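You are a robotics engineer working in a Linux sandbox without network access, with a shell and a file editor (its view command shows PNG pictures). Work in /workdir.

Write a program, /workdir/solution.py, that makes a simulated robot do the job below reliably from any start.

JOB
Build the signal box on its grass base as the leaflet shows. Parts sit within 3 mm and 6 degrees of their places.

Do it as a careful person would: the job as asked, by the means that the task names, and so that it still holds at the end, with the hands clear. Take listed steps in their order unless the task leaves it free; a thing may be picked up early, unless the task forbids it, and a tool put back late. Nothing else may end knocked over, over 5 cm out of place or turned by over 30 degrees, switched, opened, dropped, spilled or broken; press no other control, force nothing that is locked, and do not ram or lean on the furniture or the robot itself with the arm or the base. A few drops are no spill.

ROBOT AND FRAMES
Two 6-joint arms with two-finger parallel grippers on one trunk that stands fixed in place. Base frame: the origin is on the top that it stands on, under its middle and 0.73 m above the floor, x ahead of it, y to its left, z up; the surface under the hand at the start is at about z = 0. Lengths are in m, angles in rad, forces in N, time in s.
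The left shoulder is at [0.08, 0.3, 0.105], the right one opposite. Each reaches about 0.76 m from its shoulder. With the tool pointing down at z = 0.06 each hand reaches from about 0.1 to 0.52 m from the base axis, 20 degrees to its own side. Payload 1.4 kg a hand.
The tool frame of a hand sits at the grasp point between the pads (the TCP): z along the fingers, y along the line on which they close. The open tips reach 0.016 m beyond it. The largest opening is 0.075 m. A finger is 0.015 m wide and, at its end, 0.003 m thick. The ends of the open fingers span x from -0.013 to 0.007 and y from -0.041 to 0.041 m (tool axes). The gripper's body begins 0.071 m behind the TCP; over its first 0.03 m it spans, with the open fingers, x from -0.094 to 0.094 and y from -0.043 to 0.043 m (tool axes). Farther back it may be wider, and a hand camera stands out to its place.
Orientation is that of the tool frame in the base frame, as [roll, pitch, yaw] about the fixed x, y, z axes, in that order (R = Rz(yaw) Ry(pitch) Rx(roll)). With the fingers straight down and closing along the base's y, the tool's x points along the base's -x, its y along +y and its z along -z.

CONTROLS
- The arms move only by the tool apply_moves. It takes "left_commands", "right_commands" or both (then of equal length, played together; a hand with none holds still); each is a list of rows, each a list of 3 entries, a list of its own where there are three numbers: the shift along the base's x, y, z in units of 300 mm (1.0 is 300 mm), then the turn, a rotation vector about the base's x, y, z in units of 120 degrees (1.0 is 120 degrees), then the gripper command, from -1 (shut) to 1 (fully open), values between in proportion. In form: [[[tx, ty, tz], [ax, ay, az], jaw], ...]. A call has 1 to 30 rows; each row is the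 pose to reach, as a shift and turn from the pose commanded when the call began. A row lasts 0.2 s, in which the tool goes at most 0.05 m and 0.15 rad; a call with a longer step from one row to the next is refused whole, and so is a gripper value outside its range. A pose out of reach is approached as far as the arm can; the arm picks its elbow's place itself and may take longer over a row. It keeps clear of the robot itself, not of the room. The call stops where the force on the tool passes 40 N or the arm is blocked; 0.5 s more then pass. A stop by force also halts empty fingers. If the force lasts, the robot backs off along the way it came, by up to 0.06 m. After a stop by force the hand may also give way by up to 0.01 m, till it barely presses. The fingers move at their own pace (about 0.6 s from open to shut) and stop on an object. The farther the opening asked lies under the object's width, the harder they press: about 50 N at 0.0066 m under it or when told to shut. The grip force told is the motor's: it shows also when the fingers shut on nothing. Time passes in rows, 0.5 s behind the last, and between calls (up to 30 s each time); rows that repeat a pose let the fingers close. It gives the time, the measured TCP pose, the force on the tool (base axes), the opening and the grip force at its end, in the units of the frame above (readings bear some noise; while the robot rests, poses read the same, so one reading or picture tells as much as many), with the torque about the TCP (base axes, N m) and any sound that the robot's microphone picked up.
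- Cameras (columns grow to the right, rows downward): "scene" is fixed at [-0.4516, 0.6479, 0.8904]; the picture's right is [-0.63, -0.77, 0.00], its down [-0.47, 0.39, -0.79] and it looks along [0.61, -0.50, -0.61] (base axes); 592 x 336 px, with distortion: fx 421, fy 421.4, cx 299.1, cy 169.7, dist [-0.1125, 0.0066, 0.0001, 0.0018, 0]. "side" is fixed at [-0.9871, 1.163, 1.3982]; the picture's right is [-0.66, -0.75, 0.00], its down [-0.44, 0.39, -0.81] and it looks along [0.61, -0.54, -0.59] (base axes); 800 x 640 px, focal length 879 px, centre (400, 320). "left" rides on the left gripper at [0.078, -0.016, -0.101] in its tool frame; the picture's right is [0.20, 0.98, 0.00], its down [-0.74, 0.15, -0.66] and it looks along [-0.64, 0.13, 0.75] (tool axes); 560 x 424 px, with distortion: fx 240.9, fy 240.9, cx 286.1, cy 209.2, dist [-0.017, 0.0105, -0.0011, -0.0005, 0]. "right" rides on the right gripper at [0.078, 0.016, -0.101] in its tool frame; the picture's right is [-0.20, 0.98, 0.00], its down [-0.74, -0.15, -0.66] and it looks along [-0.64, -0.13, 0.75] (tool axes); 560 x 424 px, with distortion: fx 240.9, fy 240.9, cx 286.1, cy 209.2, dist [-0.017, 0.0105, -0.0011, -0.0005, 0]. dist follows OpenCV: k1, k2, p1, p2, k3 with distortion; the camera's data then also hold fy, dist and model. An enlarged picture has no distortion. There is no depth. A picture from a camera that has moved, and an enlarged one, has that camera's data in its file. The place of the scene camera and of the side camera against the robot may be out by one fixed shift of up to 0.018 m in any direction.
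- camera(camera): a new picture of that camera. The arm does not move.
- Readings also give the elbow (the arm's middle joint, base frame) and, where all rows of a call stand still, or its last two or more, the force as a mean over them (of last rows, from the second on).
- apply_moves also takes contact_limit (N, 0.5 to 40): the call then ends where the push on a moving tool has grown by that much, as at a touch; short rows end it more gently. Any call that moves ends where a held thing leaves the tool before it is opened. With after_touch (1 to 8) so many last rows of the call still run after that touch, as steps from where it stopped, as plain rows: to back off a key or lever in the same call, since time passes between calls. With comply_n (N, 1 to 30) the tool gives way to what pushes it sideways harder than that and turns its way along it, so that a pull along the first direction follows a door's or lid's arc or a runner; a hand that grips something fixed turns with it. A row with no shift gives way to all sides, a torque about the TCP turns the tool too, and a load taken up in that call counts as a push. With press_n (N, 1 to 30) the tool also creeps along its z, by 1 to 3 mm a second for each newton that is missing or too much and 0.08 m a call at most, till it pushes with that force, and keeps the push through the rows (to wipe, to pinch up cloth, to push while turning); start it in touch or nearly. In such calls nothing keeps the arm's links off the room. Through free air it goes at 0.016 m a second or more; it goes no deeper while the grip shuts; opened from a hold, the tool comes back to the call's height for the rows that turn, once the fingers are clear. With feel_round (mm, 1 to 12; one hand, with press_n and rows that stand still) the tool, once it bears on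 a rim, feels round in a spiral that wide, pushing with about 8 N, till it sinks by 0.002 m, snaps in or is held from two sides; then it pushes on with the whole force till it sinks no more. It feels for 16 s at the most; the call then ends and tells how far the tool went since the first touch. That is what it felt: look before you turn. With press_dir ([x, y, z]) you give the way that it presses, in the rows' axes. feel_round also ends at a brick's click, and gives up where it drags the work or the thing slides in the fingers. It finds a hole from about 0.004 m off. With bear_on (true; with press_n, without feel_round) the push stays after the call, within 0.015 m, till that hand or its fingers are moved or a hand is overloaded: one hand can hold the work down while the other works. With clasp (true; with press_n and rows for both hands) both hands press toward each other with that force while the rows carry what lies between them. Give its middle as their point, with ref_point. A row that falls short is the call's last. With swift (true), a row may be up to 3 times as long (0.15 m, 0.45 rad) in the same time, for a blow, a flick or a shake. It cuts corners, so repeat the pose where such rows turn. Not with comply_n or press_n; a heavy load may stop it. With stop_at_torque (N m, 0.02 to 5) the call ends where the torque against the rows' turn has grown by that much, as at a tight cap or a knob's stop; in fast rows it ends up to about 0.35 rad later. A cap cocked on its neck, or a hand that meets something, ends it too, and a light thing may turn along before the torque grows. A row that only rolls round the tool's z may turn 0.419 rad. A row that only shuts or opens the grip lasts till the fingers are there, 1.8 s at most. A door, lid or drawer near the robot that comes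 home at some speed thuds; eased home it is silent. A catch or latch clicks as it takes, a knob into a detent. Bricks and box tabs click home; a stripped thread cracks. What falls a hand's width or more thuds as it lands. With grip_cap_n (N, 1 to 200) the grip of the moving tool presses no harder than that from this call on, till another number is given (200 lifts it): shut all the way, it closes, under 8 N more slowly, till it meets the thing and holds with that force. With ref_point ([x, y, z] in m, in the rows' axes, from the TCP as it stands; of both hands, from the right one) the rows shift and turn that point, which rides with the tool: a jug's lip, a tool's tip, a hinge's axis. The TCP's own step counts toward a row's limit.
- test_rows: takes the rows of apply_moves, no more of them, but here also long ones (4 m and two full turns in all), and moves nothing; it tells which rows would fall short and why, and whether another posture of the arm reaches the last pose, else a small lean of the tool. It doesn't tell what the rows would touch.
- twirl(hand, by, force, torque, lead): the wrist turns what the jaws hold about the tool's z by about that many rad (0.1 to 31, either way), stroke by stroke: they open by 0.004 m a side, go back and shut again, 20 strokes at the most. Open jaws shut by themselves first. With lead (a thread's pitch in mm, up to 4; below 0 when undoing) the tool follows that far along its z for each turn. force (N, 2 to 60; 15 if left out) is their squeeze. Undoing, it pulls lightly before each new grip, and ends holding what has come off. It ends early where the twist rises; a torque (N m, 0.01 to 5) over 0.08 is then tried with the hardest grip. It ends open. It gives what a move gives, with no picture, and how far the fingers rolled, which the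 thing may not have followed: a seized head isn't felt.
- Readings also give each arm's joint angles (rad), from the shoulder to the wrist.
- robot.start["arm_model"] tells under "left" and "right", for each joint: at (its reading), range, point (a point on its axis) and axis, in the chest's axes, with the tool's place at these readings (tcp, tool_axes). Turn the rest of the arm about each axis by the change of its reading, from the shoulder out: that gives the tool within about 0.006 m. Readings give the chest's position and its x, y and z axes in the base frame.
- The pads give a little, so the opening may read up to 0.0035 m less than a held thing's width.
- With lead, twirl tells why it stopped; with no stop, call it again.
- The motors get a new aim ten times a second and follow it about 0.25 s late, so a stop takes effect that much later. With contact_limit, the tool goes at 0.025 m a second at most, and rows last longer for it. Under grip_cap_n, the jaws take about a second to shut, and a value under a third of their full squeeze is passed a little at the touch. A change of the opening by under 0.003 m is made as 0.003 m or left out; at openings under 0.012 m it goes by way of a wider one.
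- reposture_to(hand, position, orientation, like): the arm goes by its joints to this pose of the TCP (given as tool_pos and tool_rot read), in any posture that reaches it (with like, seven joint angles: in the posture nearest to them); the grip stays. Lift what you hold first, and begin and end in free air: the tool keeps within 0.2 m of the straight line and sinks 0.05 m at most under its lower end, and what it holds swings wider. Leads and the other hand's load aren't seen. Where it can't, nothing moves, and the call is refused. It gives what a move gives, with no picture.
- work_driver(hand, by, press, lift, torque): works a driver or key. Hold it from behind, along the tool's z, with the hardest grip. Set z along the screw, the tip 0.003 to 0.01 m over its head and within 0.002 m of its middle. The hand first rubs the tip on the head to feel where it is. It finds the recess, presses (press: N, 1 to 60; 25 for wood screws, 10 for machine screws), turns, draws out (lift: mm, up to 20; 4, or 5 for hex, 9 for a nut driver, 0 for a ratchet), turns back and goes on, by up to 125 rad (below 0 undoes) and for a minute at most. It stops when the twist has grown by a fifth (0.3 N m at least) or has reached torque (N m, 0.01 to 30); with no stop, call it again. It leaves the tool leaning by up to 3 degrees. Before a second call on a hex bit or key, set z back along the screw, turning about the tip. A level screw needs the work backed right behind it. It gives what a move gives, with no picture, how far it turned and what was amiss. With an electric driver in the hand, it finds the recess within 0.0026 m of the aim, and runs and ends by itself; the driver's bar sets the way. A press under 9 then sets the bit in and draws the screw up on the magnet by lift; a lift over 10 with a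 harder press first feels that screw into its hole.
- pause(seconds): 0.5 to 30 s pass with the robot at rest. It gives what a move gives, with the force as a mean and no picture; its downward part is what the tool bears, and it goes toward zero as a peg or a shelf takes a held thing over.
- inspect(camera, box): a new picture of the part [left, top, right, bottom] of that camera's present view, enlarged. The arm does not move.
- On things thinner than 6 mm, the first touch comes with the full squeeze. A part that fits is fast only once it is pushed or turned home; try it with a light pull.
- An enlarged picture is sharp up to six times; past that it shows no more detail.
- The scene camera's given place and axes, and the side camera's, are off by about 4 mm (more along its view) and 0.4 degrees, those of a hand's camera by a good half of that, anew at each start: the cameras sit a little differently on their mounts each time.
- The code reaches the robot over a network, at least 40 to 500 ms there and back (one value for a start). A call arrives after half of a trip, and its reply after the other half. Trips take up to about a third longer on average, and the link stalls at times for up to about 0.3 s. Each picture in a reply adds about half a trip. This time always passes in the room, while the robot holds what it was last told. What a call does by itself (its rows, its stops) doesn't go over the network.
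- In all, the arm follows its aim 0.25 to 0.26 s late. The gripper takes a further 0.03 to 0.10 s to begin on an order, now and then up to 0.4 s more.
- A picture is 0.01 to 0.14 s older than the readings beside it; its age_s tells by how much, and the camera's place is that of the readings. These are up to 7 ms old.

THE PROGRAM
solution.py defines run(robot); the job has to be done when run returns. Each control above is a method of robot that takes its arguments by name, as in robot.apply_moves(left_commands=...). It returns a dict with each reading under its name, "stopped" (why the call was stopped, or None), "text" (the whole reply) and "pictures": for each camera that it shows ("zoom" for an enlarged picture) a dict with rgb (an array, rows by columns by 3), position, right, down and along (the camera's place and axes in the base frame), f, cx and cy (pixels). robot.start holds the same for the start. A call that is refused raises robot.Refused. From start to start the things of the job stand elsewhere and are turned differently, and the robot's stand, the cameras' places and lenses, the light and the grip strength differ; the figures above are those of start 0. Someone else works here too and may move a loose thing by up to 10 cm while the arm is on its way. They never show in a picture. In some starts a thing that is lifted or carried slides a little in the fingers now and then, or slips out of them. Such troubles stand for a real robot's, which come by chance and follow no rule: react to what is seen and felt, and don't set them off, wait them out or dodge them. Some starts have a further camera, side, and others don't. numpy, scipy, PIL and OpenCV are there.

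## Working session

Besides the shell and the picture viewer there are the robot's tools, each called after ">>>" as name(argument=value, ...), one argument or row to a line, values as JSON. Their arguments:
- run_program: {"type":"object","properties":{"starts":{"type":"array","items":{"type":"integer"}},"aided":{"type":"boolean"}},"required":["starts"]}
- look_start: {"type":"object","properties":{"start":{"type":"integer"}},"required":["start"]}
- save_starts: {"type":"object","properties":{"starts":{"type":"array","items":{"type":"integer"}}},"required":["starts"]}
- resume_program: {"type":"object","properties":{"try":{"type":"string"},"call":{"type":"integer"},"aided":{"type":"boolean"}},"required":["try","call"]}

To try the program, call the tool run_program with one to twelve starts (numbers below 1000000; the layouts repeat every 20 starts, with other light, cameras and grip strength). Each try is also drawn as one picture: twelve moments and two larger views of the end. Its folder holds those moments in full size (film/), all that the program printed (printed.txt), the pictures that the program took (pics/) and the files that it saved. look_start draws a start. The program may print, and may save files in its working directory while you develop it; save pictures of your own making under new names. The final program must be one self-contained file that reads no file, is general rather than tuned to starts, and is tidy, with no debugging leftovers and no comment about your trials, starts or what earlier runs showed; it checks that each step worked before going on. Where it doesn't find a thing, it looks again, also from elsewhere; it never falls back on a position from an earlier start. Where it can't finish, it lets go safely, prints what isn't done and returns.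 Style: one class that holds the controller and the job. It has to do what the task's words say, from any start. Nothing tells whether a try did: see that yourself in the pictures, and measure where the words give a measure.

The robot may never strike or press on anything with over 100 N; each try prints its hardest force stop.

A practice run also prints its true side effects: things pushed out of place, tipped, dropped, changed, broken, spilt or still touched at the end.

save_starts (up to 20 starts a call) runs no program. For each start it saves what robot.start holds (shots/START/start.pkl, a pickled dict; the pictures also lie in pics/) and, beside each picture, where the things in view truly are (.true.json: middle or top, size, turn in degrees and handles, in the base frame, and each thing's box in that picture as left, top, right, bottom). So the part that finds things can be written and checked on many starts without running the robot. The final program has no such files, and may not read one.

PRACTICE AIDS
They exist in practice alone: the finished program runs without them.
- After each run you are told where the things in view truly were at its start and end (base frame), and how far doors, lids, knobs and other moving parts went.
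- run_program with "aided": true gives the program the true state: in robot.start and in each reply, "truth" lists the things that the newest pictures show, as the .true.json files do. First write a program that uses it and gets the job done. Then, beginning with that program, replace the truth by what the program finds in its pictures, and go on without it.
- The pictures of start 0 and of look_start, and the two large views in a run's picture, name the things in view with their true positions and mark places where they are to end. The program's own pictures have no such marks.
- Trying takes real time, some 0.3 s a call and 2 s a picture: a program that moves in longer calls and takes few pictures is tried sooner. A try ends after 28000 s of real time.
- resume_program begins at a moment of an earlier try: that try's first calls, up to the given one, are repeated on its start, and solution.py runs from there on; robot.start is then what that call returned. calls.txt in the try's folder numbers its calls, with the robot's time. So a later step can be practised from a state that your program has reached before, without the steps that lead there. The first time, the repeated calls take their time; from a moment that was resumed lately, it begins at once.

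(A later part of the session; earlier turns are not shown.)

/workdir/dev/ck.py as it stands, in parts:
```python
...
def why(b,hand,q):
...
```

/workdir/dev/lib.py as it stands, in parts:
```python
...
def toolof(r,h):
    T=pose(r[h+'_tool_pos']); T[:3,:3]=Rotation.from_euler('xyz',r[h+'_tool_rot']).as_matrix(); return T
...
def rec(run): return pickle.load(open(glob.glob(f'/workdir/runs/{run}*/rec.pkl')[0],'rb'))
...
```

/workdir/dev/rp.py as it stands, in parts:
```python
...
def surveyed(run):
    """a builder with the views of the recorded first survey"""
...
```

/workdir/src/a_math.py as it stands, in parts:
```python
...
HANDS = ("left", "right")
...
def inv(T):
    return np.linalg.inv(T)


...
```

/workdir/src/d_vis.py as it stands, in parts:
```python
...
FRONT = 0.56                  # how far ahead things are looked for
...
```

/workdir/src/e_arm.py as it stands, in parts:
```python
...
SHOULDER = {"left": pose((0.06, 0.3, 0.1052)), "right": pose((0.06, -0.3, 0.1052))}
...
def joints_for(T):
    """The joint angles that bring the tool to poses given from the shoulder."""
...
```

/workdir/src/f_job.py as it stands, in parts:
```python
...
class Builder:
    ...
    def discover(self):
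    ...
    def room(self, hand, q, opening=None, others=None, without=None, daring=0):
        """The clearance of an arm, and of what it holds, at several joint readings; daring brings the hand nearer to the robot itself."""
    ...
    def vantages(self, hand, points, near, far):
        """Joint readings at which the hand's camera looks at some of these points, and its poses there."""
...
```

```bash
cd /workdir; cat src/e_arm.py; cat dev/rec.py dev/devtail.py; cat dev/ck.py dev/rm.py dev/mo.py dev/ed.py dev/t32.py
```

```text
# ---------------------------------------------------------------- the arms

SHOULDER = {"left": pose((0.06, 0.3, 0.1052)), "right": pose((0.06, -0.3, 0.1052))}
UPPER_ARM, FOREARM, WRIST, TCP = 0.264, 0.2522, 0.074, np.array([0.044, 0, 0.1663])
LINKS = np.array([(0, 0, 0), (0.02, 0, 0), (0, 0, UPPER_ARM), (0, 0, FOREARM), (0, 0, WRIST), (0, 0, 0)])
AXES = np.array([(0, 0, 1), (0, 1, 0), (0, 1, 0), (0, 1, 0), (-1, 0, 0), (0, 0, 1)])
LIMITS = np.array([(-2.0, -1.536, 0.2, -1.296, -1.536, -2.059), (2.0, 2.059, 2.814, 1.776, 1.536, 2.059)])
WIDEST = 0.075
EYE = {"left": "left eye", "right": "right eye"}
OTHER = {"left": "right", "right": "left"}

# Deviations of an arm's errors: its stand's pose, and for each joint its offset, its sag and its play.
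PLAY = np.array([0.06, 0.06, 0.06, 0.15, 0.15, 0.15]) * DEG
ARM_DEVIATIONS = np.r_[np.array([8, 4, 2.5]) * MM, np.array([0.3, 0.3, 0.3, 0.6, 0.7, 0.8, 2.5, 2, 2]) * DEG, [0.03] * 6, PLAY]
USUAL_ERRORS = np.r_[np.zeros(12), 0, 0.03, 0.03, 0.055, 0.05, 0, np.zeros(6)]

# Balls that cover an arm: the link that carries each, its middle there and its radius (mm).
BALLS = np.array([(0, 0, 0, -50, 42), (0, 10, 0, 0, 56),
                  *[(1, 0, 0, z, 45) for z in (60, 110, 160, 210)], (2, -20, 0, 0, 68),
                  *[(2, -40, 0, z, 45) for z in (50, 100, 150, 200)], (3, 0, 0, 0, 48), (3, -45, 0, 70, 45), (4, 0, 0, 0, 42),
                  (6, -44, 0, -120, 45), (6, -65, 0, -85, 60), (6, -15, 0, -85, 60), (6, 78, 0, -115, 42), (6, -15, 0, -25, 50)])
CAMERA_BODY = {"left": np.array([(0.076, -0.027, -0.118)]), "right": np.array([(0.076, 0.027, -0.118)])}
MAST = np.array([(-0.2 * z, 0, z, 0.05) for z in np.arange(0, 0.7, 0.05)])

# A finger's sections from the tip back, each as corners of tool x, tool z and the thickness there (mm).
FINGER = (((-9, 16, 2.5), (6.5, 16, 2.5)), ((8, -12, 7), (-33, -12, 5)), ((8, -35, 14.5), (-56, -38, 10)),
          ((8, -76, 31), (-94, -60, 16), (-94, -76, 31)))


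def links(q):
    """The frames of the six links and of the tool, from the shoulder."""
    steps = pose(LINKS, AXES * q[..., None])
    frames = [steps[..., 0, :, :]]
    for i in range(1, 6):
        frames.append(frames[-1] @ steps[..., i, :, :])
    return np.stack(frames + [frames[-1] @ pose(TCP)], -3)


def joints_for(T):
    """The joint angles that bring the tool to poses given from the shoulder."""
    x, z = T[..., :3, 0], T[..., :3, 2]
    wrist = T[..., :3, 3] - T[..., :3, :3] @ TCP
    swing = np.arctan2(wrist[..., 1], wrist[..., 0])
    c, s = np.cos(swing), np.sin(swing)
    pitch = np.arctan2(z[..., 0] * c + z[..., 1] * s, z[..., 2]) % (2 * np.pi)
    out = norm(wrist[..., :2]) - LINKS[1, 0] - WRIST * np.sin(pitch)
    up = wrist[..., 2] - WRIST * np.cos(pitch)
    elbow = np.arccos(np.clip((out ** 2 + up ** 2 - UPPER_ARM ** 2 - FOREARM ** 2) / (2 * UPPER_ARM * FOREARM), -1, 1))
    lift = np.arctan2(out, up) - np.arctan2(FOREARM * np.sin(elbow), UPPER_ARM + FOREARM * np.cos(elbow))
    level = np.stack([np.cos(pitch) * c, np.cos(pitch) * s, -np.sin(pitch)], -1)
    return np.stack([swing, lift, elbow, pitch - lift - elbow, np.arcsin(np.clip(z[..., 1] * c - z[..., 0] * s, -1, 1)),
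                     np.arctan2((np.cross(level, x) * z).sum(-1), (level * x).sum(-1))], -1)


def outreach(q):
    """How far the wrist is in front of the shoulder's upright axis; near it, the arm may swing round either way."""
    return LINKS[1, 0] + np.sin(np.cumsum(q[..., 1:4], -1)) @ (UPPER_ARM, FOREARM, WRIST)


def leeway(q):
    return np.minimum(np.minimum(q - LIMITS[0], LIMITS[1] - q).min(-1), 4 * (outreach(q) - 0.06))


def cramped(poses):
    """Which poses are so near an arm's foot that the hand may meet the robot itself."""
    return (poses[..., 0, 3] < 0.155) & (np.abs(np.abs(poses[..., 1, 3]) - 0.3) < 0.14)


def off_foot(T):
    return at(x=40 * cramped(T)) @ T


def bend(q, errors):
    """How far the joints truly are from their readings: offset, sag under the gripper's weight, and play."""
    pitches = np.cumsum(q[..., 1:4], -1)
    gripper = WRIST + 0.046 * np.cos(q[..., 4])
    reach = np.sin(pitches) * np.stack(np.broadcast_arrays(UPPER_ARM, FOREARM, gripper), -1)
    levers = np.zeros_like(q)
    levers[..., 1:4] = np.cumsum(reach[..., ::-1], -1)[..., ::-1]
    levers[..., 4] = 0.046 * np.sin(q[..., 4]) * np.cos(pitches[..., 2])
    return errors[..., 6:12] + errors[..., 12:18] * levers + errors[..., 18:24]


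def true_links(hand, q, errors):
    return (SHOULDER[hand] @ nudge(errors[..., :6]))[..., None, :, :] @ links(q + bend(q, errors))


def balls(frames):
    """Middles and radii of the balls that cover an arm."""
    carriers = frames[..., BALLS[:, 0], :3, :]
    middles = np.einsum("...bij,bj->...bi", carriers[..., :3], BALLS[:, 1:4] * MM) + carriers[..., 3]
    return np.concatenate([middles, np.broadcast_to(BALLS[:, 4:] * MM, middles.shape[:-1] + (1,))], -1)


def ball_gap(a, b):
    return (norm(a[..., :, None, :3] - b[..., None, :, :3]) - a[..., :, None, 3] - b[..., None, :, 3]).min((-1, -2))


@lru_cache(None)
def gripper(hand, opening, spacing=1.0):
    """The shape of a hand at an opening given in whole millimetres."""
    half, side = opening / 2, -16 if hand == "left" else 16
    fingers = [piece([(x, s * (half + y), z) for x, z, thickness in a + b for y in (0, thickness)], "robot")
               for s in (1, -1) for a, b in zip(FINGER, FINGER[1:])]
    camera = piece([(x, side + y, z) for y in both(22) for x, z in ((64, -110), (92, -84), (116, -110), (86, -140), (0, -112), (0, -140))], "robot")
    return body(fingers + [box((-97, 12), both(max(half + 35, 58)), (-117, -60), "robot"), camera,
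                           box((-78, -10), both(34), (-205, -117), "robot")], spacing)


def coverage(cameras, points):
    """How well hand cameras show points in the part of the picture that the fingers leave free, and from which side."""
    x, y, z = np.moveaxis(carry(inv(cameras), points), -1, 0)
    sights = cameras[..., None, :3, 3] - points
    ranges = norm(sights)
    shown = (np.abs(x) < 1.05 * z) & (y > -0.8 * z) & (y < -0.1 * z)
    return shown * np.clip(0.33 / ranges, 0, 1) ** 2 * np.clip(1.5 * sights[..., 2] / ranges, 0, 1), sights / ranges[..., None]


def grasps_of(thing):
    """All tool poses at which the fingers can take a part, in its frame, with their widths and costs."""
    pitches, depths = (a.ravel() for a in np.meshgrid(np.arange(0, 360, 7.5) * DEG, (1, 4, 8, 13)))
    leans = pose(turn=np.outer(pitches, (0, 1, 0))) @ pose(np.c_[0 * depths + 1.2, 0 * depths, depths - 16] * MM)
    found = []
    for pinch_ in thing.pinches:
        for y in (pinch_.axis, -pinch_.axis):
            z = np.array([0, 0, -1] if abs(y[2]) < 0.5 else [1, 0, 0])
            tools = frame(pinch_.middle, np.cross(y, z), y, z) @ leans
            free = gap(gripper("left", round(pinch_.width / MM) + 8), tools, thing.solid, np.eye(4)) > MM
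            found.append((tools[free], np.full(free.sum(), pinch_.width), pinch_.cost + ((14 - depths[free]) / 10) ** 3))
    return [np.concatenate(column) for column in zip(*found)]


def askew(angles):
    """Turns of the tool about its fingertips that tilt the line on which they close; a light part swings into line as they do."""
    return at(z=11) @ pose(turn=np.multiply.outer(angles, (1, 0, 0))) @ at(z=-11)


def apart(thing, A, B):
    """How far a thing's corners lie apart at two poses, at the most."""
    return norm(carry(A, thing.box) - carry(B, thing.box)).max(-1)

import pickle, time, traceback
np.set_printoptions(precision=2, suppress=True, linewidth=200)
class Rec:
    offset=0
    def __init__(s, robot):
        s.r, s.start, s.Refused, s.log, s.truth = robot, robot.start, robot.Refused, [], {t['name']: t for t in robot.start.get('truth', [])}
    def __getattr__(s, name):
        def call(**k):
            r = getattr(s.r, name)(**k)
            s.truth.update({t['name']: t for t in r.get('truth', [])})
            s.log.append((name, k, r)); return r
        return call
    def save(s):
        pickle.dump(dict(start=s.start, log=s.log), open('rec.pkl', 'wb'))

NAMES={'signal box base':'base','brick staircase':'stairs','window wall':'window wall','long plain wall':'long wall','door wall':'door wall','short plain wall':'short wall','cabin floor':'floor','lever frame':'levers','iron stove':'stove','glazed cabin':'cabin','slate roof':'roof','brick chimney':'chimney','water butt':'butt'}
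def true_of(t):
    T=pose(turn=(0,0,t['yaw']*DEG))@pose(turn=(t['tilt']*DEG,0,0)); T[:3,3]=np.array(t['centre'])-T[:3,2]*t['size'][2]/2; return T
RESUME_FILE=RESUME and '/workdir/runs/%s/ck%d.pkl'%RESUME
class Dev(Builder):
    def __init__(s,r):
        s.out=open('log.txt','w',buffering=1); s.troubles=[]; s.depth=0; s.meas=[]; 
        if RESUME:
            ck=pickle.load(open(RESUME_FILE,'rb')); r.truth=ck.pop('truth'); now=r.start; r.start=dict(now,pictures=ck['lens']); r.offset=RESUME[1]
        super().__init__(r)
        if RESUME: s.__dict__.update(ck); s.take(now)
    def say(s,*a): print('%d'%(len(s.robot.log)+s.robot.offset),' '.join(' '.join(map(str,a)).split()).replace('[ ','[').replace(' ]',']'),file=s.out)
    def truth(s): return {NAMES[n]:t for n,t in s.robot.truth.items() if n in NAMES}
    def measure(s,view,name):
        r=super().measure(view,name)
        if r is not None: s.meas.append(name.split()[0]+('' if r else '(MISS)'))
        return r
    def observe(s,hand,points=None):
        s.meas=[]; r=super().observe(hand,points); 
        if VERBOSE>1 or 'MISS' in ''.join(s.meas): s.say('obs',hand[0],'wide' if points is None else 'zoom',' '.join(s.meas))
        return r
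    def search(s,name,views,fallen):
        l,T=super().search(name,views,fallen); t=s.truth().get(name); e=None
        if t and T is not None:
            p=360/len(s.kit[name].twins[:24] if s.kit[name].round else s.kit[name].twins[:2] if 'wall' in name else s.kit[name].twins)
            e=np.r_[(T[:3,3]+T[:3,2]*t['size'][2]/2-t['centre'])*1000,(np.degrees(np.arctan2(T[1,0],T[0,0]))-t['yaw']+p/2)%p-p/2,np.degrees(np.arccos(np.clip(T[2,2],-1,1)))-t['tilt']]
        s.say('search',name,round(l,2),None if e is None else e.round())
        return l,T
    def tell_ends(s,name):
        L=s.likeness; out=[]
        def l(*a): r=L(*a); out.append(round(r[0],3)); return r
        s.likeness=l; super().tell_ends(name); del s.likeness; s.say('ends',out)
    def study(s,middle,half):
        s.say('study',np.round(middle,2),half); super().study(middle,half)
    def find_panel(s,name,near):
        super().find_panel(name,near); t=s.robot.truth.get('signal box '+name); T=s.where(name)@at(96*(name=='leaflet'))
        if t: s.say('panel',name,((T[:2,3]-t['centre'][:2])*1000).round(),round(np.degrees(twist_of(T)[5])-t['yaw']-90))
    KEEP='pose parent cov errors q jaw width lost misses setbacks ground front sides mount lens reading'.split()
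    def advance(s,name):
        pickle.dump(dict({k:getattr(s,k) for k in s.KEEP},truth=s.robot.truth),open('ck%d.pkl'%(len(s.robot.log)+s.robot.offset),'wb')); return super().advance(name)
    def feel(s,hand):
        a=s.where(hand); super().feel(hand); s.say('FEEL',(s.where(hand)-a)[:3,3]*1000,s.reading['stopped'],s.reading['text'][:250] if VERBOSE else '')
    def plan(s,name):
        t=time.process_time(); p=super().plan(name); G=s.where(name)@p.grasp
        s.say('plan',name,p.hand,'cost %.1f'%p.cost,'pass' if not hasattr(p,'spot') else 'spot' if p.spot is not None else 'seat',(p.grasp[:3,3]*1000).round(),'dir',p.grasp[:3,2],'w',p.width,'skew %.2f'%p.skew if p.skew else '','%.1fs'%(time.process_time()-t)); return p
    def reach(s,hand,*targets,**k):
        r=super().reach(hand,*targets,**k); target=targets[-1]; d=(s.where(hand)-target)[:3,3]*1000
        if VERBOSE and len(targets)==1: s.say('reach z %.1f'%(target[2,3]*1000),d.round(1),'F',np.array(s.reading[hand+'_ft_force']),'op %.1f'%(s.reading[hand+'_opening']*1000),(s.reading['stopped'] or '')[:40])
        return r
    def settle(s,hand,target,tol):
        n=len(s.robot.log); super().settle(hand,target,tol)
        if VERBOSE: s.say('settle',len(s.robot.log)-n,'%.1f'%(s.stray(hand,target)*1000))
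    def watch(s,hand,name,goal):
        r=super().watch(hand,name,goal); s.seen=' '.join(''.join(c for c,n in (('P',name),('b','base'),('o',s.kit[name].on)) if n in x) or '-' for x in r); s.rel(name); return r
    def rel(s,name):
        th=s.kit[name]; m=min((twist_of(inv(x)@s.where(name)) for x in s.seats(name)),key=lambda m:norm(m[3:])); tr=s.truth(); x=''
        if name in tr and 'base' in tr:
            a=(inv(true_of(tr['base']))@np.r_[tr[name]['centre'],1])[:3]*1000; b=(inv(s.where('base'))@s.where(name)@[0,0,tr[name]['size'][2]/2,1])[:3]*1000; x='err %s tilt %s'%((b-a).round(1),tr[name]['tilt'])
        s.say('  rel',s.seen,(m[:3]*1000).round(1),np.degrees(m[3:]).round(1),x)
    def verdict(s):
        tr=s.truth(); B=inv(true_of(tr['base'])); out=[]
        for name in list(s.kit)[1:]:
            P=np.eye(4); n=name
            while n!='base': P,n=s.kit[n].place@P,s.kit[n].on
            t=tr[name]; d=norm((B@np.r_[t['centre'],1]-P@[0,0,t['size'][2]/2,1])[:3])*1000; p=360/(2 if 'wall' in name else len(s.kit[name].twins))
            y=0 if s.kit[name].round else abs((t['yaw']-tr['base']['yaw']-np.degrees(twist_of(P)[5])+p/2)%p-p/2)
            out.append((round(float(d),1),round(y),t['tilt'],name))
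        bad=[o for o in out if o[0]>3 or o[1]>4 or o[2]>4]
        return 'BAD %d %s'%(len(bad),bad[:2]) if bad else 'OK %s'%(max(out),)
def traced(n):
    f=getattr(Dev,n)
    def g(s,*a,**k):
        s.say('>',n,*[x if isinstance(x,str) else '' for x in a]); s.depth+=1
        try: return f(s,*a,**k)
        except (RuntimeError,s.robot.Refused) as e:
            if not getattr(e,'told',0): e.told=1; s.say('!!',e); s.troubles.append(str(e)[:60])
            raise
        finally: s.depth-=1
    setattr(Dev,n,g)
for n in TRACE: traced(n)
def run(robot):
    r=Rec(robot); b=Dev(r); t=time.process_time()
    try: main(b)
    except Exception: print('\n'.join(l[:150] for l in traceback.format_exc().split('\n')[-9:] if '~' not in l and '^' not in l))
    try: r.camera(camera='scene'); v=b.verdict()
    except Exception as e: v=repr(e)
    print('cpu %d'%(time.process_time()-t),v,b.troubles[:6]); b.say('END',v)
    r.save()
from fake import *
def restore(run,call):
    d=glob.glob(f'/workdir/runs/{run}*')[0]; ck=pickle.load(open(f'{d}/ck{call}.pkl','rb')); tr=ck.pop('truth')
    f=Fake(dict(ck['reading'],pictures=ck['lens'])); b=Builder(f); b.__dict__.update(ck); b.setbacks=0
    return b,{NAMES[n]:t for n,t in tr.items() if n in NAMES}
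def why(b,hand,q):
    fr=true_links(hand,q[None],b.errors[hand]); sp=balls(fr); T=fr[:,-1]; G=gripper(hand,round(b.reading[hand+'_opening']/MM)); o={}
    o['other']=ball_gap(sp[:,2:],b.arm_balls(OTHER[hand],b.q[OTHER[hand]]))[0]-.01; o['mast']=ball_gap(sp[:,2:],MAST)[0]-.01; o['self']=ball_gap(sp[:,14:17],sp[:,2:6])[0]+.01; o['cam']=norm(carry(T,CAMERA_BODY[hand])-sp[:,2:6,:3]).min()-.064; o['out']=outreach(q)-.04
    for nm,(P,r) in (('arm',(sp[0,4:14,:3],sp[0,4:14,3])),('grip',(carry(T[0],G.probes),0))):
        x,y,z=P.T
        for k,v in (('ground',z-b.ground),('front',.9*(np.minimum(b.front+.4*z,BACK_WALL)-x)),('right',y-b.sides[0]),('left',b.sides[1]-y)): o[nm+k]=(v-r).min()
    for n in b.known():
        if n!=b.load(hand):
            o[n]=min(gap(G,T,b.things[n].solid,b.where(n))[0],(nearness(b.things[n].solid,carry(inv(b.where(n)),sp[0,4:14,:3]))-sp[0,4:14,3]).min())
            if b.load(hand): o[n]=min(o[n],gap(b.things[b.load(hand)].solid,T@b.pose[b.load(hand)],b.things[n].solid,b.where(n))[0])
    return ' '.join('%s:%.0f'%(k,o[k]*1000) for k in sorted(o,key=o.get)[:3])
# replay measurements: rm.py run ckcall lastcall [draw calls...]
from ck import *
from rp import draw
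run,c0,c1=sys.argv[1],int(sys.argv[2]),int(sys.argv[3]); b,tr=restore(run,c0); R=rec(run); off=int(os.environ.get('OFF',0)); ims=[]; show=list(map(int,sys.argv[4:]))
A=align; last={}
def align(view,scene,prior,rng):
    f=A(view,scene,prior,rng); last.setdefault('fits',[]).append(None if f is None else '%.2f/%d'%(f.quality,f.edge.contrast.sum())); return f
import lib; lib.align=align
for h in HANDS:
    if b.load(h): b.loosen(b.load(h),.04*b.doubt(b.load(h)))
for i in range(c0,c1):
    n,k,r=R['log'][i-off]
    for t in r.get('truth',[]):
        if t['name'] in NAMES: tr[NAMES[t['name']]]=t
    if n=='apply_moves': b.take(r); continue
    h=k['camera']; b.robot.camera=b.robot.inspect=lambda **k:r
    v=b.snap(h,k.get('box')); print(i+1,h,k.get('box'),'q',b.q[h]); before=b.scene(v)
    for name in filter(b.kit.__contains__,b.known()):
        last.clear(); T0=b.relate(EYE[h],name)[0]; L=b.loosen; lo=[]; b.loosen=lambda *a:(lo.append(1),L(*a)); t=b.measure(v,name); b.loosen=L
        if last:
            d=twist_of(inv(T0)@b.relate(EYE[h],name)[0]); e=[(carry(inv(b.where('base'))@b.where(x),b.kit[x].middle[None])[0]-(inv(true_of(tr['base']))@np.r_[tr[x]['centre'],1])[:3])*1000 for x in map(b.load,HANDS) if x]
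            print('   ',name,t,last['fits'],'step',(d[:3]*1000).round(1),np.degrees(d[3:]).round(1),'LOOSE'*len(lo),'held err',*np.round(e,1))
    if i+1 in show: ims+=[cv2.resize(draw(b,v,[(s.solid,T) for s,T in sc if hasattr(s,'solid')]),(640,484)) for sc in (before,b.scene(v))]
if ims: sheet(ims,2)
from lib import *
R=rec(sys.argv[1]); ims=[]; off=int(os.environ.get('OFF',0))
for c in sys.argv[2:]:
    im=cv2.resize(list(R['log'][int(c)-1-off][2]['pictures'].values())[0]['rgb'],(480,362),interpolation=cv2.INTER_AREA); cv2.putText(im,c,(4,20),0,.7,(0,255,255),2); ims.append(im)
sheet(ims,3 if len(ims)!=4 else 2)
def sub(p,pairs):
    p='/workdir/'+p; s=open(p).read()
    for a,b in pairs:
        assert s.count(a)==1,(p,a,s.count(a))
        s=s.replace(a,b)
    open(p,'w').write(s)
def between(p,a,b,new):
    p='/workdir/'+p; s=open(p).read(); assert s.count(a)==1,(a,s.count(a)); i=s.index(a); j=s.index(b,i) if b else len(s)
    open(p,'w').write(s[:i]+new+s[j:])
from lib import *
run,name=sys.argv[1:3]; R=rec(run); last=None
for i,(n,k,r) in enumerate(R['log']):
    for t in r.get('truth',[]):
        if NAMES.get(t['name'])==name and int(sys.argv[3])<=i+1<=int(sys.argv[4]):
            x=(t['centre'],t['yaw'],t['tilt'])
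            if x!=last: print(i+1,*x); last=x
    if n=='apply_moves' and int(sys.argv[3])<=i+1<=int(sys.argv[4]) and len(sys.argv)>5:
        h=[h for h in HANDS if h+'_commands' in k][0]; print(i+1,h,len(k[h+'_commands']),r[h+'_tool_pos'],r[h+'_opening'],r['time'],r['stopped'],r.get('sound'))
```

```bash
cd /workdir; for s in 123 133; do echo == $s; ls runs/034_start$s | head -20; cat runs/034_start$s/printed.txt | cut -c1-300 | head -20; tail -30 runs/034_start$s/log.txt | cut -c1-200; tail -5 runs/034_start$s/calls.txt | cut -c1-200; done; cat dev/lib.py dev/fake.py
```

```text
== 123
calls.txt
ck0.pkl
film
film.png
log.txt
pics
printed.txt
solution.py
0 > fit butt
0 > survey
56 search base 0.89 [10. 17. -3. -1. 0.]
52 95.8 s inspect
53 100.7 s apply_moves
54 100.8 s inspect
55 101.0 s inspect
56 105.0 s apply_moves
== 133
calls.txt
ck0.pkl
ck56.pkl
film
film.png
log.txt
pics
printed.txt
rec.pkl
solution.py
Not done (row 1 steps farther than a row can; nothing moved). Not in place: butt, stairs, short wall, long wall, door wall, window wall, floor, stove, levers, cabin, roof, chimney.
cpu 144 BAD 12 [(480.2, 0, 0, 'butt'), (294.4, 0, 0, 'stairs')] ['row 1 steps farther than a row can; nothing moved', 'row 1 steps farther than a row can; nothing moved', 'row 1 steps farther than a row can; nothing moved', 'row 1 steps farther than a row can; nothing moved', 'row 1 steps farther th
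56 !! row 1 steps farther than a row can; nothing moved
56 > recover
56 > refind butt
56 study [0. 0. 0.] 0.11
56 !! row 1 steps farther than a row can; nothing moved
56 > recover
56 > refind butt
56 study [0. 0. 0.] 0.11
56 !! row 1 steps farther than a row can; nothing moved
56 > recover
56 > refind butt
56 study [0. 0. 0.] 0.11
56 !! row 1 steps farther than a row can; nothing moved
56 > recover
56 > refind butt
56 study [0. 0. 0.] 0.11
56 !! row 1 steps farther than a row can; nothing moved
56 > recover
56 > refind butt
56 study [0. 0. 0.] 0.11
56 !! row 1 steps farther than a row can; nothing moved
56 > recover
56 > refind butt
56 study [0. 0. 0.] 0.11
56 !! row 1 steps farther than a row can; nothing moved
56 > recover
56 > refind butt
56 study [0. 0. 0.] 0.11
56 !! row 1 steps farther than a row can; nothing moved
57 END BAD 12 [(480.2, 0, 0, 'butt'), (294.4, 0, 0, 'stairs')]
53 96.2 s apply_moves
54 96.2 s inspect
55 96.3 s inspect
56 101.0 s apply_moves
57 120.2 s camera
import pickle,sys,os,json,time,glob
SRC=[f for f in ('a_math','b_col','b_geo','c_parts','d_vis','e_arm','f_job') if os.path.exists(f'/workdir/src/{f}.py')]
for f in SRC: exec(compile(open(f'/workdir/src/{f}.py').read(),f'/workdir/src/{f}.py','exec'))
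np.set_printoptions(precision=2,suppress=True,linewidth=200)
def toolof(r,h):
    T=pose(r[h+'_tool_pos']); T[:3,:3]=Rotation.from_euler('xyz',r[h+'_tool_rot']).as_matrix(); return T
def sheet(ims,cols,name='a'):
    ims=list(ims); ims+=[np.zeros_like(ims[0])]*(-len(ims)%cols)
    cv2.imwrite(f'/workdir/pics/{name}.png',np.vstack([np.hstack(ims[i:i+cols]) for i in range(0,len(ims),cols)])[...,::-1])
NAMES={'signal box base':'base','brick staircase':'stairs','window wall':'window wall','long plain wall':'long wall','door wall':'door wall','short plain wall':'short wall','cabin floor':'floor','lever frame':'levers','iron stove':'stove','glazed cabin':'cabin','slate roof':'roof','brick chimney':'chimney','water butt':'butt','signal box roof board':'rboard','signal box wall board':'wboard'}
def rec(run): return pickle.load(open(glob.glob(f'/workdir/runs/{run}*/rec.pkl')[0],'rb'))
def true_of(t):
    """middle, yaw, tilt -> pose (upright things only are exact)"""
    T=pose(turn=(0,0,t['yaw']*DEG))@pose(turn=(t['tilt']*DEG,0,0)); T[:3,3]=np.array(t['centre'])-T[:3,2]*t['size'][2]/2
    return T@at(yaw=90) if 'board' in t['name'] else T
def truths(R):
    tr={}
    for r in [R['start']]+[r for n,k,r in R['log']]:
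        for t in r.get('truth',[]):
            if t['name'] in NAMES: tr[NAMES[t['name']]]=t
    return tr
def err(thing,T,t):
    """middle error mm, yaw error deg, tilt error"""
    d=(T[:3,3]+T[:3,2]*t['size'][2]/2-t['centre'])*1000; tilt=np.degrees(np.arccos(np.clip(T[2,2],-1,1)))
    if t['tilt']>30: return np.r_[d,0,tilt-t['tilt']]
    p=360/len(thing.twins[:24]); yaw=np.degrees(np.arctan2(T[1,0],T[0,0]))-t['yaw']-90*('board' in t['name'])
    return np.r_[d,0 if thing.round else (yaw+p/2)%p-p/2,tilt-t['tilt']]
class Stub:
    def __init__(s,start): s.start=start
    def camera(s,camera): return s.reply
def replay(run):
    R=rec(run); st=Stub(R['start']); b=Builder(st)
    for n,k,r in R['log']:
        if n=='apply_moves': b.take(r)
        if n=='camera': st.reply=r; b.views.append(b.snap(k['camera']))
    return b,truths(R)
RUNS='010_start21 010_start26 011_start20 011_start23 011_start25 011_start29 011_start32 011_start33 011_start35'.split()
from lib import *
class Fake:
    """kinematic stand-in without pictures"""
    class Refused(Exception): pass
    def __init__(s,start): s.start=start; s.T={h:toolof(start,h) for h in HANDS}; s.n=0
    def apply_moves(s,**k):
        r={'stopped':None,'time':0}
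        for h in HANDS:
            rows=k.get(h+'_commands')
            if rows:
                P=np.array([[0,0,0]]+[x[0] for x in rows])*.3; R=Rotation.from_rotvec(np.array([[0,0,0]]+[x[1] for x in rows])*120*DEG)
                assert norm(np.diff(P,axis=0)).max()<.05 and (R[1:]*R[:-1].inv()).magnitude().max()<.15
                s.T[h][:3,3]+=P[-1]; s.T[h][:3,:3]=R[-1].as_matrix()@s.T[h][:3,:3]; s.n+=len(rows); r[h+'_opening']=(rows[-1][2]+1)/2*.075
            r[h+'_tool_pos']=s.T[h][:3,3].copy(); r[h+'_tool_rot']=Rotation.from_matrix(s.T[h][:3,:3]).as_euler('xyz')
        return r
    def test_rows(s,**k): s.tests=getattr(s,'tests',0)+1; return {'text':''}
    def camera(s,camera):
        p=dict(s.start['pictures'][camera]); C=s.T[camera]@inv(toolof(s.start,camera))@frame(p['position'],p['right'],p['down'],p['along'])
        p.update(position=C[:3,3],right=C[:3,0],down=C[:3,1],along=C[:3,2]); print(camera,s.T[camera][:3,3],C[:3,3],s.n); return {'pictures':{camera:p}}
if __name__=='__main__':
  for n in(0,1):
    t=time.time(); f=Fake(pickle.load(open(f'/workdir/shots/{n}/start.pkl','rb'))); b=Builder(f); print(time.time()-t); b.survey(); print(time.time()-t,f.T['left'][:3,3])
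```

```bash
cd /workdir; head -24 runs/034_start133/log.txt | cut -c1-200; cat dev/t34.py; cat dev/rp.py; cd dev; cat > t50.py <<'E'
from lib import *
R=rec('034_start133')
for i,(n,k,r) in enumerate(R['log']):
    if n=='apply_moves':
        h=[h for h in HANDS if h+'_commands' in k][0]
        q=joints_for(inv(SHOULDER[h])@toolof(r,h))
        if i>40 or np.abs(q-r[h+'_joint angles']).max()>.03: print(i+1,h,q,np.array(r[h+'_joint angles']),r['stopped'])
E
python3 t50.py 2>&1 | tail
```

```text
0 > fit butt
0 > survey
56 search base 0.88 [0. 6. -9. -1. 0.]
56 panel leaflet [13. 1.] 0
56 search base 0.91 [7. 3. -0. 1. 0.]
56 search roof 0.9 [9. 1. 1. 0. 0.]
56 search cabin 0.79 [10. 2. 1. 1. 0.]
56 search floor 0.83 [6. 4. 2. 0. 0.]
56 search window wall 0.91 [6. 5. 2. 0. 1.]
56 search long wall 0.86 [7. 5. 1. 0. 1.]
56 search stairs 0.89 [10. 1. 2. 0. 0.]
56 search door wall 0.78 [8. 4. 1. 0. 0.]
56 search short wall 0.8 [8. 4. 0. 0. 0.]
56 search levers 0.79 [6. 4. 2. -0. 0.]
56 search chimney 0.57 [10. 2. 1. 0. 0.]
56 search butt 0.54 [10. -0. 2. -7. 0.]
56 search stove 0.82 [6. 3. 2. 6. 0.]
56 > seek
56 panel wall board [5. 5.] 0
56 > seek
56 panel roof board [9. 2.] 0
56 search chimney 0.79 [10. 1. 0. 0. 0.]
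56 search butt 0.45 [10. -0. 2. -6. 0.]
56 > seek
from rp import *
class NoMove(Exception): pass
def study(*a): raise NoMove()
for run in sys.argv[1:]:
    b,tr=surveyed(run); t0=time.time(); S=b.search; res={}
    def search(name,views,fallen):
        l,T=S(name,views,fallen)
        if len(views)>1:
            e=err(b.kit[name],T,tr[name]) if T is not None and name in tr and tr[name]['tilt']<30 else (np.r_[(carry(T,b.kit[name].middle[None])[0]-tr[name]['centre'])*1000,0,0] if T is not None and name in tr else np.ones(5)*99)
            if name=='butt': e[4]=0
            res.setdefault(name,[]).append('%.2f%s'%(l,'X' if abs(e[:3]).max()>25 or abs(e[3:]).max()>20 else '~' if abs(e[3:]).max()>4 else ''))
        return l,T
    b.search=search; b.seek=lambda *a: None
    try: b.discover()
    except Exception as e: print('EXC',repr(e)); import traceback; traceback.print_exc(limit=-2)
    print(run[-2:],' '.join('%s:%s'%(n[:3],'/'.join(v)) for n,v in res.items()),'%.0fs'%(time.time()-t0),flush=True)
from lib import *
class Done(Exception): pass
class Replay:
    class Refused(Exception): pass
    def __init__(s,run):
        s.R=rec(run); s.start=s.R['start']; s.i=0; s.stop=len(s.R['log'])
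    def __getattr__(s,name):
        def call(**k):
            if s.i>=s.stop: raise Done()
            n,kk,r=s.R['log'][s.i]
            if n!=name: raise Done('diverged at %d'%s.i)
            s.i+=1; return r
        return call
def surveyed(run):
    """a builder with the views of the recorded first survey"""
    r=Replay(run); b=Builder(r); log=r.R['log']; n0=0
    first=int([l for l in open(glob.glob(f'/workdir/runs/{run}*/log.txt')[0]) if 'search' in l][0].split()[0])
    while r.i<first:
        n,k,rep=log[r.i]
        if n=='apply_moves': r.i+=1; b.take(rep)
        else: b.views.append(b.snap(k['camera'],k.get('box')))
    tr={}
    for rep in [r.start]+[x[2] for x in log[:first]]:
        for t in rep.get('truth',[]):
            if t['name'] in NAMES: tr[NAMES[t['name']]]=t
    return b,tr
def draw(b,view,scene=None,scale=1):
    im=view.image.clip(0,255).astype('u1').copy()
    for shape,T in scene or []:
        p=carry(T,shape.probes); p=p[p[:,2]>.02]
        for x,y in pixels(view,p): 
            if 0<=x<view.size[0] and 0<=y<view.size[1]: im[int(y),int(x)]=(255,0,255)
    return cv2.resize(im,None,fx=scale,fy=scale,interpolation=cv2.INTER_AREA)
Traceback (most recent call last):
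  File "/workdir/dev/t50.py", line 7, in <module>
    if i>40 or np.abs(q-r[h+'_joint angles']).max()>.03: print(i+1,h,q,np.array(r[h+'_joint angles']),r['stopped'])
                      ~^~~~~~~~~~~~~~~~~~~~~
ValueError: operands could not be broadcast together with shapes (6,) (7,) 
```

```bash
cd /workdir; sed -n 24,40p runs/034_start133/log.txt | cut -c1-200; cd dev; cat > t50.py <<'E'
from lib import *
R=rec('034_start133')
for i,(n,k,r) in enumerate(R['log']):
    if n=='apply_moves':
        h=[h for h in HANDS if h+'_commands' in k][0]
        q=joints_for(inv(SHOULDER[h])@toolof(r,h))
        if i>45: print(i+1,h,q,np.array(r[h+'_joint angles']),r['stopped'])
E
python3 t50.py 2>&1 | tail; ls ../runs/034_start123/pics | wc -l; cat ../runs/034_start123/printed.txt
```

```text
56 > seek
56 study [0.13 -0.19 0.01] 0.04
56 search butt 0.39 [8. -3. -2. 7. 90.]
56 study [0.13 -0.19 0.01] 0.04
56 study [0.48 -0.07 0.02] 0.07
56 !! row 1 steps farther than a row can; nothing moved
56 > recover
56 > refind butt
56 study [0. 0. 0.] 0.11
56 !! row 1 steps farther than a row can; nothing moved
56 > recover
56 > refind butt
56 study [0. 0. 0.] 0.11
56 !! row 1 steps farther than a row can; nothing moved
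56 > recover
56 > refind butt
56 study [0. 0. 0.] 0.11
47 right [ 0.62  0.38  1.03  1.55 -0.5   0.94] [0.62 0.38 0.   1.27 1.31 2.07 0.94] None
50 right [ 0.6   0.03  1.47  1.56 -0.12 -1.03] [ 0.6   0.03  0.    1.71  1.32  1.69 -1.03] None
53 right [ 0.29  0.09  1.4   1.36 -0.54 -0.49] [ 0.29  0.09  0.    1.64  1.12  2.1  -0.49] None
56 right [ 0.1  -0.44  1.6   1.29 -0.    0.03] [ 0.1  -0.44  0.    1.84  1.05  1.57  0.03] None
72
```

```bash
cd /workdir/dev; cat > t51.py <<'E'
from rp import *
from ck import why
import resource
b,tr=surveyed('034_start133')
print('mem',resource.getrusage(0).ru_maxrss/1e3)
b.seek=lambda *a: None
b.discover()
print('mem',resource.getrusage(0).ru_maxrss/1e3, b.sides, tr['butt'])
b.ground,b.front=0.09,0.5
hand='right'; middle=np.array([.13,-.19,.01]); half=(.04,.04)
points = middle[:2] + b.rng.uniform(-1, 1, (200, 2)) * half
points = np.c_[np.clip(points, (0.06, b.sides[0] - 0.1), (FRONT, b.sides[1])), np.full(200, 0.02)]
q,c=b.vantages(hand,points,.2,.38); print(len(q)); r=b.room(hand,q); print(np.sort(r)[-10:]); 
from collections import Counter
print(Counter(why(b,hand,x).split(':')[0] for x in q[:100]))
E
python3 t51.py 2>&1 | tail
```

```text
mem 304.748
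mem 380.148 [-0.4   0.76] {'name': 'water butt', 'centre': [0.124, -0.185, 0.013], 'size': [0.019, 0.019, 0.026], 'yaw': 7.0, 'tilt': 0, 'foot_top_z': [0.0, 0.026]}
199
[-0.01 -0.01 -0.01 -0.01 -0.01 -0.01 -0.   -0.   -0.    0.01]
Counter({'armright': 60, 'gripground': 37, 'mast': 2, 'gripright': 1})
```

```bash
cd /workdir; grep -v "search\|reach\|settle" runs/034_start132/log.txt | cut -c1-170 | head -70
```

```text
0 > fit butt
0 > survey
56 panel leaflet [-6. 4.] 2
56 > seek
56 panel wall board [-15. 3.] 0
56 > seek
56 panel roof board [-9. -0.] 1
56 > seek
56 study [0.4 0.15 0.02] 0.07
64 study [0.52 0.04 0.02] 0.07
71 study [0.16 -0.47 0.01] 0.02
76 study [0.16 -0.47 0.01] 0.02
80 study [0.16 -0.47 0.01] 0.02
85 ends [np.float64(0.717), np.float64(0.624)]
85 > plan butt
85 !! no way to take the butt to its place
85 > recover
85 > plan butt
85 !! no way to take the butt to its place
85 > recover
85 > plan butt
85 plan butt right cost 18.2 spot [0. 12. 11.] dir [0. -0.97 0.26] w 0.0194 13.1s
85 > pick butt
97 > plan butt
97 !! no way to take the butt to its place
97 > recover
98 > plan butt
98 !! no way to take the butt to its place
98 > recover
99 > plan butt
99 plan butt left cost 16.0 pass [3. -1. 29.] dir [-0.13 0.03 -0.99] w 0.0194 1.9s
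99 > hand_over butt
104 rel P Pbo [-123.8 107.2 146.6] [48.8 54. 2.3] err [0.5 -0.2 2.4] tilt 73
107 rel P Pbo [-123.9 107.1 146.8] [48.8 54. 2.2] err [0.4 -0.2 2.6] tilt 73
110 rel P Pbo [-123.9 107. 146.8] [48.8 54.1 2.1] err [1. 0.5 2.7] tilt 73
111 !! the fingers can't get to the butt
111 > recover
111 > plan butt
111 plan butt right cost 13.7 spot [1. 11. 12.] dir [0.01 -0.97 0.24] w 0.0194 3.8s
111 > put butt
119 rel Pbo Pbo [76.5 -59.4 61.1] [91.1 -1.9 -0.6] err [-1.3 -0.7 1.8] tilt 91
124 rel bo Pbo [74.6 -63.3 -4.1] [89.8 -0. -0.1] err [-0.4 -0.3 2.] tilt 90
127 rel bo Pbo [76.6 -64.5 -4.7] [89.6 -0.5 0.2] err [-0.3 1.6 1.4] tilt 90
131 rel Pbo Pbo [76.8 -63.6 -5.6] [89.9 -0.1 0.4] err [-0.6 0.7 0.4] tilt 90
131 > plan butt
131 plan butt left cost 16.9 spot [3. 12. 13.] dir [-0.13 -0.99 0.] w 0.026000000000000002 9.6s
131 > pick butt
144 > plan butt
144 !! no way to take the butt to its place
144 > recover
145 > plan butt
145 !! no way to take the butt to its place
145 > recover
146 > plan butt
146 !! no way to take the butt to its place
146 > recover
147 > plan butt
147 plan butt left cost 15.9 spot [3. 12. 13.] dir [-0.13 -0.99 -0.] w 0.026000000000000002 1.2s
147 > put butt
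153 rel - Pbo [42.7 -73.8 75.] [106. 4.2 -1.6] err [-1. -2. 1.4] tilt 106
161 rel - P [-340.3 119.9 -2.] [78.4 -44.3 0.8] err [-0.9 -4.7 2.] tilt 90
164 rel - P [-339.2 119.3 -3.8] [78.3 -44.4 0.9] err [0.2 -4.1 2.2] tilt 90
168 rel - P [-340.8 117.8 -3.6] [77.5 -43.9 0.8] err [-1.4 -4. 2.6] tilt 90
168 > plan butt
168 plan butt left cost 6.9 spot [4. 7. 22.] dir [-0.35 -0.61 -0.71] w 0.0194 2.1s
168 > pick butt
179 > plan butt
179 !! no way to take the butt to its place
184 END BAD 12 [(356.8, 0, 90, 'butt'), (381.9, 44, 0, 'stairs')]
```

```bash
cd /workdir; awk '$1>=97 && $1<=113' runs/034_start132/log.txt | cut -c1-170; echo; grep -v "search\|reach\|settle" runs/034_start135/log.txt | cut -c1-150 | head -150
```

```text
97 > plan butt
97 !! no way to take the butt to its place
97 > recover
98 > plan butt
98 !! no way to take the butt to its place
98 > recover
99 > plan butt
99 plan butt left cost 16.0 pass [3. -1. 29.] dir [-0.13 0.03 -0.99] w 0.0194 1.9s
99 > hand_over butt
104 rel P Pbo [-123.8 107.2 146.6] [48.8 54. 2.3] err [0.5 -0.2 2.4] tilt 73
105 reach z 175.1 [-0.3 0.6 0.9] F [-0.3 0.6 0.] op 33.1
107 rel P Pbo [-123.9 107.1 146.8] [48.8 54. 2.2] err [0.4 -0.2 2.6] tilt 73
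108 reach z 171.6 [-0.9 1.3 -2.5] F [-1.4 1. 0.] op 33.1
110 rel P Pbo [-123.9 107. 146.8] [48.8 54.1 2.1] err [1. 0.5 2.7] tilt 73
111 reach z 168.9 [-0.3 1.2 -1.6] F [-4.1 5.6 0.1] op 32.9
111 !! the fingers can't get to the butt
111 > recover
111 > plan butt
111 plan butt right cost 13.7 spot [1. 11. 12.] dir [0.01 -0.97 0.24] w 0.0194 3.8s
111 > put butt

0 > fit butt
0 > survey
56 panel leaflet [8. 7.] 1
56 > seek
56 panel wall board [1. 7.] 0
56 > seek
56 panel roof board [7. 4.] 0
56 > seek
56 study [0.16 -0.22 0.01] 0.02
60 study [0.16 -0.22 0.01] 0.02
65 study [0.16 -0.22 0.01] 0.02
70 ends [np.float64(0.778), np.float64(0.681)]
70 > plan butt
76 plan butt left cost 11.7 spot [-4. 14. 14.] dir [0.26 -0.96 0.13] w 0.0194 2.2s
76 > pick butt
88 !! the fingers can't get to the butt
88 > recover
89 > plan butt
200 plan butt right cost 9.2 spot [0. 12. 14.] dir [0. -1. -0.] w 0.0194 7.6s
200 > pick butt
213 > plan butt
213 plan butt right cost 13.5 spot [-0. 12. 14.] dir [0. -1. -0.] w 0.0194 4.1s
213 > put butt
219 rel bo P [100.6 225.3 67.6] [90.7 -1.8 -1.4] err [1.3 -0.8 3.5] tilt 90
225 rel bo P [101.9 223.6 -2.3] [89.8 -0.9 -0.5] err [1.4 -0.7 3.8] tilt 89
228 rel bo P [101.8 222.9 -1.8] [89.5 -1. -0.4] err [1.4 -1.4 4.3] tilt 89
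232 rel bo P [100.6 222.8 -2.2] [89.9 -0.8 -1.1] err [1.2 -2.3 3.8] tilt 89
235 rel bo P [100.6 223.6 -1.6] [89.6 -0.9 -1.1] err [1.2 -1.5 4.5] tilt 89
238 rel bo P [101. 223.6 -0.6] [89.9 -0.8 -1.4] err [1.7 -2.5 4.4] tilt 89
241 rel bo P [100.2 223.3 -1.6] [89.8 -0.8 -1.4] err [0.9 -2.8 4.5] tilt 89
244 rel bo P [100.6 223.5 -1.5] [90. -1. -1.2] err [1.4 -2.6 4.6] tilt 89
247 rel bo P [101.1 224.1 -1.3] [89.9 -1. -1.] err [0.9 -2.2 4.8] tilt 89
251 rel bo P [100.6 223.9 -1.8] [89.9 -0.9 -1.1] err [1.3 -2.2 4.2] tilt 89
254 rel bo P [100.7 224.1 -1.4] [89.9 -1. -1.] err [1.5 -2. 4.6] tilt 89
257 rel bo P [100.9 223.7 -0.7] [89.9 -0.9 -1.1] err [1.6 -2.4 4.3] tilt 89
260 rel bo P [100.3 224.1 -1.2] [89.9 -0.8 -1.1] err [1.1 -2. 4.8] tilt 89
260 !! the butt doesn't go in
260 > recover
261 > plan butt
261 plan butt right cost 8.8 spot [0. 10. 14.] dir [0.01 -1. 0.01] w 0.0194 1.2s
261 > put butt
267 obs l zoom butt(MISS) stairs roof
268 rel - P [284.2 159. 73.1] [90.4 0.4 1.5] err [2.1 3.7 4.] tilt 90
271 rel - P [281.1 158.5 7.7] [90.4 0.4 0.] err [1.3 4.2 4.6] tilt 90
274 rel - P [280.7 158. 6.1] [90.3 0.5 0.2] err [1.9 4.3 4.] tilt 90
278 rel P P [281. 158.7 5.1] [90.3 0.9 0.3] err [1.2 4.1 3.] tilt 90
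278 > plan butt
278 plan butt right cost 6.2 seat [0. 10. 23.] dir [0. -0.79 -0.61] w 0.0194 0.7s
278 > pick butt
290 > plan butt
290 plan butt right cost 3.1 seat [-0. 11. 23.] dir [0. -0.79 -0.61] w 0.0194 0.0s
290 > put butt
297 rel Pbo Pbo [-1.3 2.5 69.3] [-0.4 -0.3 -0.1] err [-0.4 0.9 0.3] tilt 0
303 rel Pbo bo [1.3 1.7 8.1] [0.3 0.2 0.3] err [-0.7 1.9 0.1] tilt 0
307 rel bo bo [0.1 -0.2 0.3] [-0. 0. 0.] err [-0.2 1.9 0.3] tilt 0
310 obs l zoom base butt stairs(MISS) cabin roof
311 rel Pbo Pbo [-0.4 -0.7 0.4] [-0.3 0.4 0.] err [-0.3 1.2 0.4] tilt 0
311 > fit stairs
311 > plan stairs
311 plan stairs right cost 2.1 spot [0. 14. 49.] dir [0. 0.13 -0.99] w 0.022 0.8s
311 > pick stairs
323 > plan stairs
323 plan stairs right cost 2.1 spot [0. 14. 50.] dir [-0. 0.13 -0.99] w 0.022 0.7s
323 > put stairs
329 rel Pbo Pbo [-194.1 144.9 56.2] [-0.3 0.9 -151.9] err [1.2 1.9 1.2] tilt 1
333 rel Pbo Pbo [-191.9 141.5 -13.9] [-0.1 -0. -153.1] err [0.7 1.6 1.1] tilt 0
336 rel Pbo Pbo [-192.5 141.8 -15.2] [-0.3 0.1 -153.1] err [1.2 2. 0.8] tilt 0
340 rel Pbo Pbo [-192.6 141.9 -15.2] [-0.2 0. -152.9] err [1.1 2.2 0.8] tilt 0
340 > plan stairs
340 plan stairs left cost 0.0 seat [0. 17. 49.] dir [0. 0. -1.] w 0.022 0.0s
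340 > pick stairs
352 > plan stairs
352 plan stairs left cost 0.0 seat [-1. 18. 49.] dir [-0. 0. -1.] w 0.022 0.0s
352 > put stairs
360 rel Pbo Pbo [-2.4 2.2 73.2] [-0. 0.3 -0.3] err [0.4 0.2 0.2] tilt 0
364 rel Pbo bo [-0.7 -0. 5.8] [0.2 -0.1 -0.1] err [0.5 -0.3 0.8] tilt 1
369 rel Pbo Pbo [-1. -0. 0.6] [-0.1 0.2 0.1] err [-0.7 0.8 0.6] tilt 0
373 rel Pbo bo [0.1 -0.3 0.5] [0. -0.2 0.] err [0.2 0.4 0.5] tilt 0
373 > fit short wall
373 > plan short wall
373 plan short wall left cost 3.4 seat [3. 0. 56.] dir [-0.13 0. -0.99] w 0.005 1.8s
373 > pick short wall
385 > plan short wall
385 plan short wall left cost 1.9 seat [3. 0. 56.] dir [-0.13 0. -0.99] w 0.005 0.0s
385 > put short wall
391 obs l zoom base butt(MISS) stairs short door
391 rel Pbo Pbo [3.2 2.2 78.5] [0.4 -0.2 -0.5] err [1.3 -0.1 1.5] tilt 1
395 rel Pbo Pbo [1. 1.7 56.5] [0. -0.6 -0.5] err [0.2 0.3 1.5] tilt 1
404 rel Pbo Pbo [-0.1 0.2 0.4] [0.3 0.1 0.] err [0.6 0.4 0.4] tilt 0
408 rel Pbo Pbo [-0.1 -0.2 -0.1] [-0.2 -0.1 0.] err [0.8 0.3 -0.1] tilt 0
408 > fit long wall
408 > plan long wall
408 plan long wall left cost 0.1 seat [-2. 0. 39.] dir [0.13 0. -0.99] w 0.005 0.1s
408 > pick long wall
419 > plan long wall
419 plan long wall left cost 0.1 seat [-1. 0. 38.] dir [0.13 -0.01 -0.99] w 0.005 0.0s
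419 > put long wall
426 rel Pbo Pbo [-1.7 -1. 78.3] [-0.1 -0.1 0.3] err [0.7 0.8 0.3] tilt 0
430 rel Pbo Pbo [0.5 -2. 57.5] [-0.2 0.2 -0.1] err [1.6 0.1 0.5] tilt 1
439 rel Pbo Pbo [0.6 0.4 -0.5] [0.3 -0. -0.1] err [0.3 -0.2 -0.5] tilt 0
443 obs l zoom base butt(MISS) stairs short long cabin roof
443 rel Pbo Pbo [0.1 0. 0.8] [0.4 -0.2 -0.2] err [0.9 0.2 0.8] tilt 0
443 > fit door wall
443 > plan door wall
443 plan door wall left cost 0.5 seat [2. 0. 47.] dir [-0.26 0. -0.97] w 0.005 0.1s
443 > pick door wall
455 > plan door wall
455 plan door wall left cost 0.5 seat [2. -1. 45.] dir [-0.26 0. -0.97] w 0.005 0.0s
455 > put door wall
461 rel Pbo Pbo [2.4 -2.2 76.6] [-0.1 -0.5 -0.9] err [-0.4 0.5 1.6] tilt 1
465 rel Pbo Pbo [-0.3 0.1 56.6] [-0.3 -0.2 0.] err [-0.1 0.3 1.6] tilt 1
474 rel Pbo bo [-0.7 -0.1 1.] [0.2 0.2 0.2] err [0.3 0.1 1.] tilt 0
478 rel Pbo Pbo [-0.2 -0. 0.1] [-0.5 0.1 -0.] err [-0.1 0.5 0.1] tilt 0
478 > fit window wall
478 > plan window wall
478 plan window wall left cost 0.4 seat [1. 0. 39.] dir [0.13 0. -0.99] w 0.005 0.1s
478 > pick window wall
489 > plan window wall
489 plan window wall left cost 0.4 seat [1. 0. 39.] dir [0.13 0. -0.99] w 0.005 0.0s
489 > put window wall
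496 rel Pbo Pbo [-3.3 -1.7 76.9] [0. 0.5 0.6] err [0.3 0.3 1.9] tilt 0
500 rel Pbo Pbo [-0.8 -0.6 56.4] [-0. 0. 0.6] err [0.8 0.7 1.4] tilt 1
507 obs r zoom base butt(MISS) short long door window
508 obs l zoom base butt(MISS) long door window stove
508 rel Pbo Pbo [-0.4 -0.6 0.7] [-0.1 -0.1 0.] err [0.5 0.6 0.7] tilt 1
512 rel Pbo Pbo [0.3 -0.3 0.5] [0.5 0.2 0.] err [-0.3 0.6 0.5] tilt 0
512 > fit floor
512 > plan floor
512 plan floor left cost 0.4 seat [-2. 15. 34.] dir [-0.13 0. -0.99] w 0.014 0.1s
512 > pick floor
524 > plan floor
524 plan floor left cost 0.1 seat [-2. 15. 34.] dir [-0.13 -0. -0.99] w 0.014 0.0s
524 > put floor
531 rel Pbo Pbo [1.9 -0.1 73.] [-0.4 -0.7 0.6] err [0.5 0.9 1.5] tilt 0
535 rel Pbo Pbo [-0.8 1.6 8.3] [0.1 0.2 0.1] err [1.4 0.9 1.8] tilt 1
541 rel Pbo Pbo [0.3 0.2 0.9] [-0. -0.4 -0.3] err [1. 1.4 0.4] tilt 0
545 obs l zoom base short(MISS) floor cabin roof
545 rel Pbo Pbo [0. -0.2 0.7] [-0.1 -0.2 -0.2] err [0.8 0.9 0.2] tilt 0
545 > fit stove
545 > plan stove
548 plan stove left cost 1.2 seat [-0. 1. 24.] dir [0. 0. -1.] w 0.015 1.4s
548 > pick stove
559 !! the fingers missed the stove
559 > recover
561 > plan stove
564 plan stove left cost 1.2 seat [-1. 1. 24.] dir [0. 0. -1.] w 0.015 0.7s
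564 > pick stove
565 !! the left arm was stopped: stopped in row 3 (left hand): the arm was blocked (arm near the robot's body); the commanded pose is now the measured
565 > recover
566 > plan stove
```

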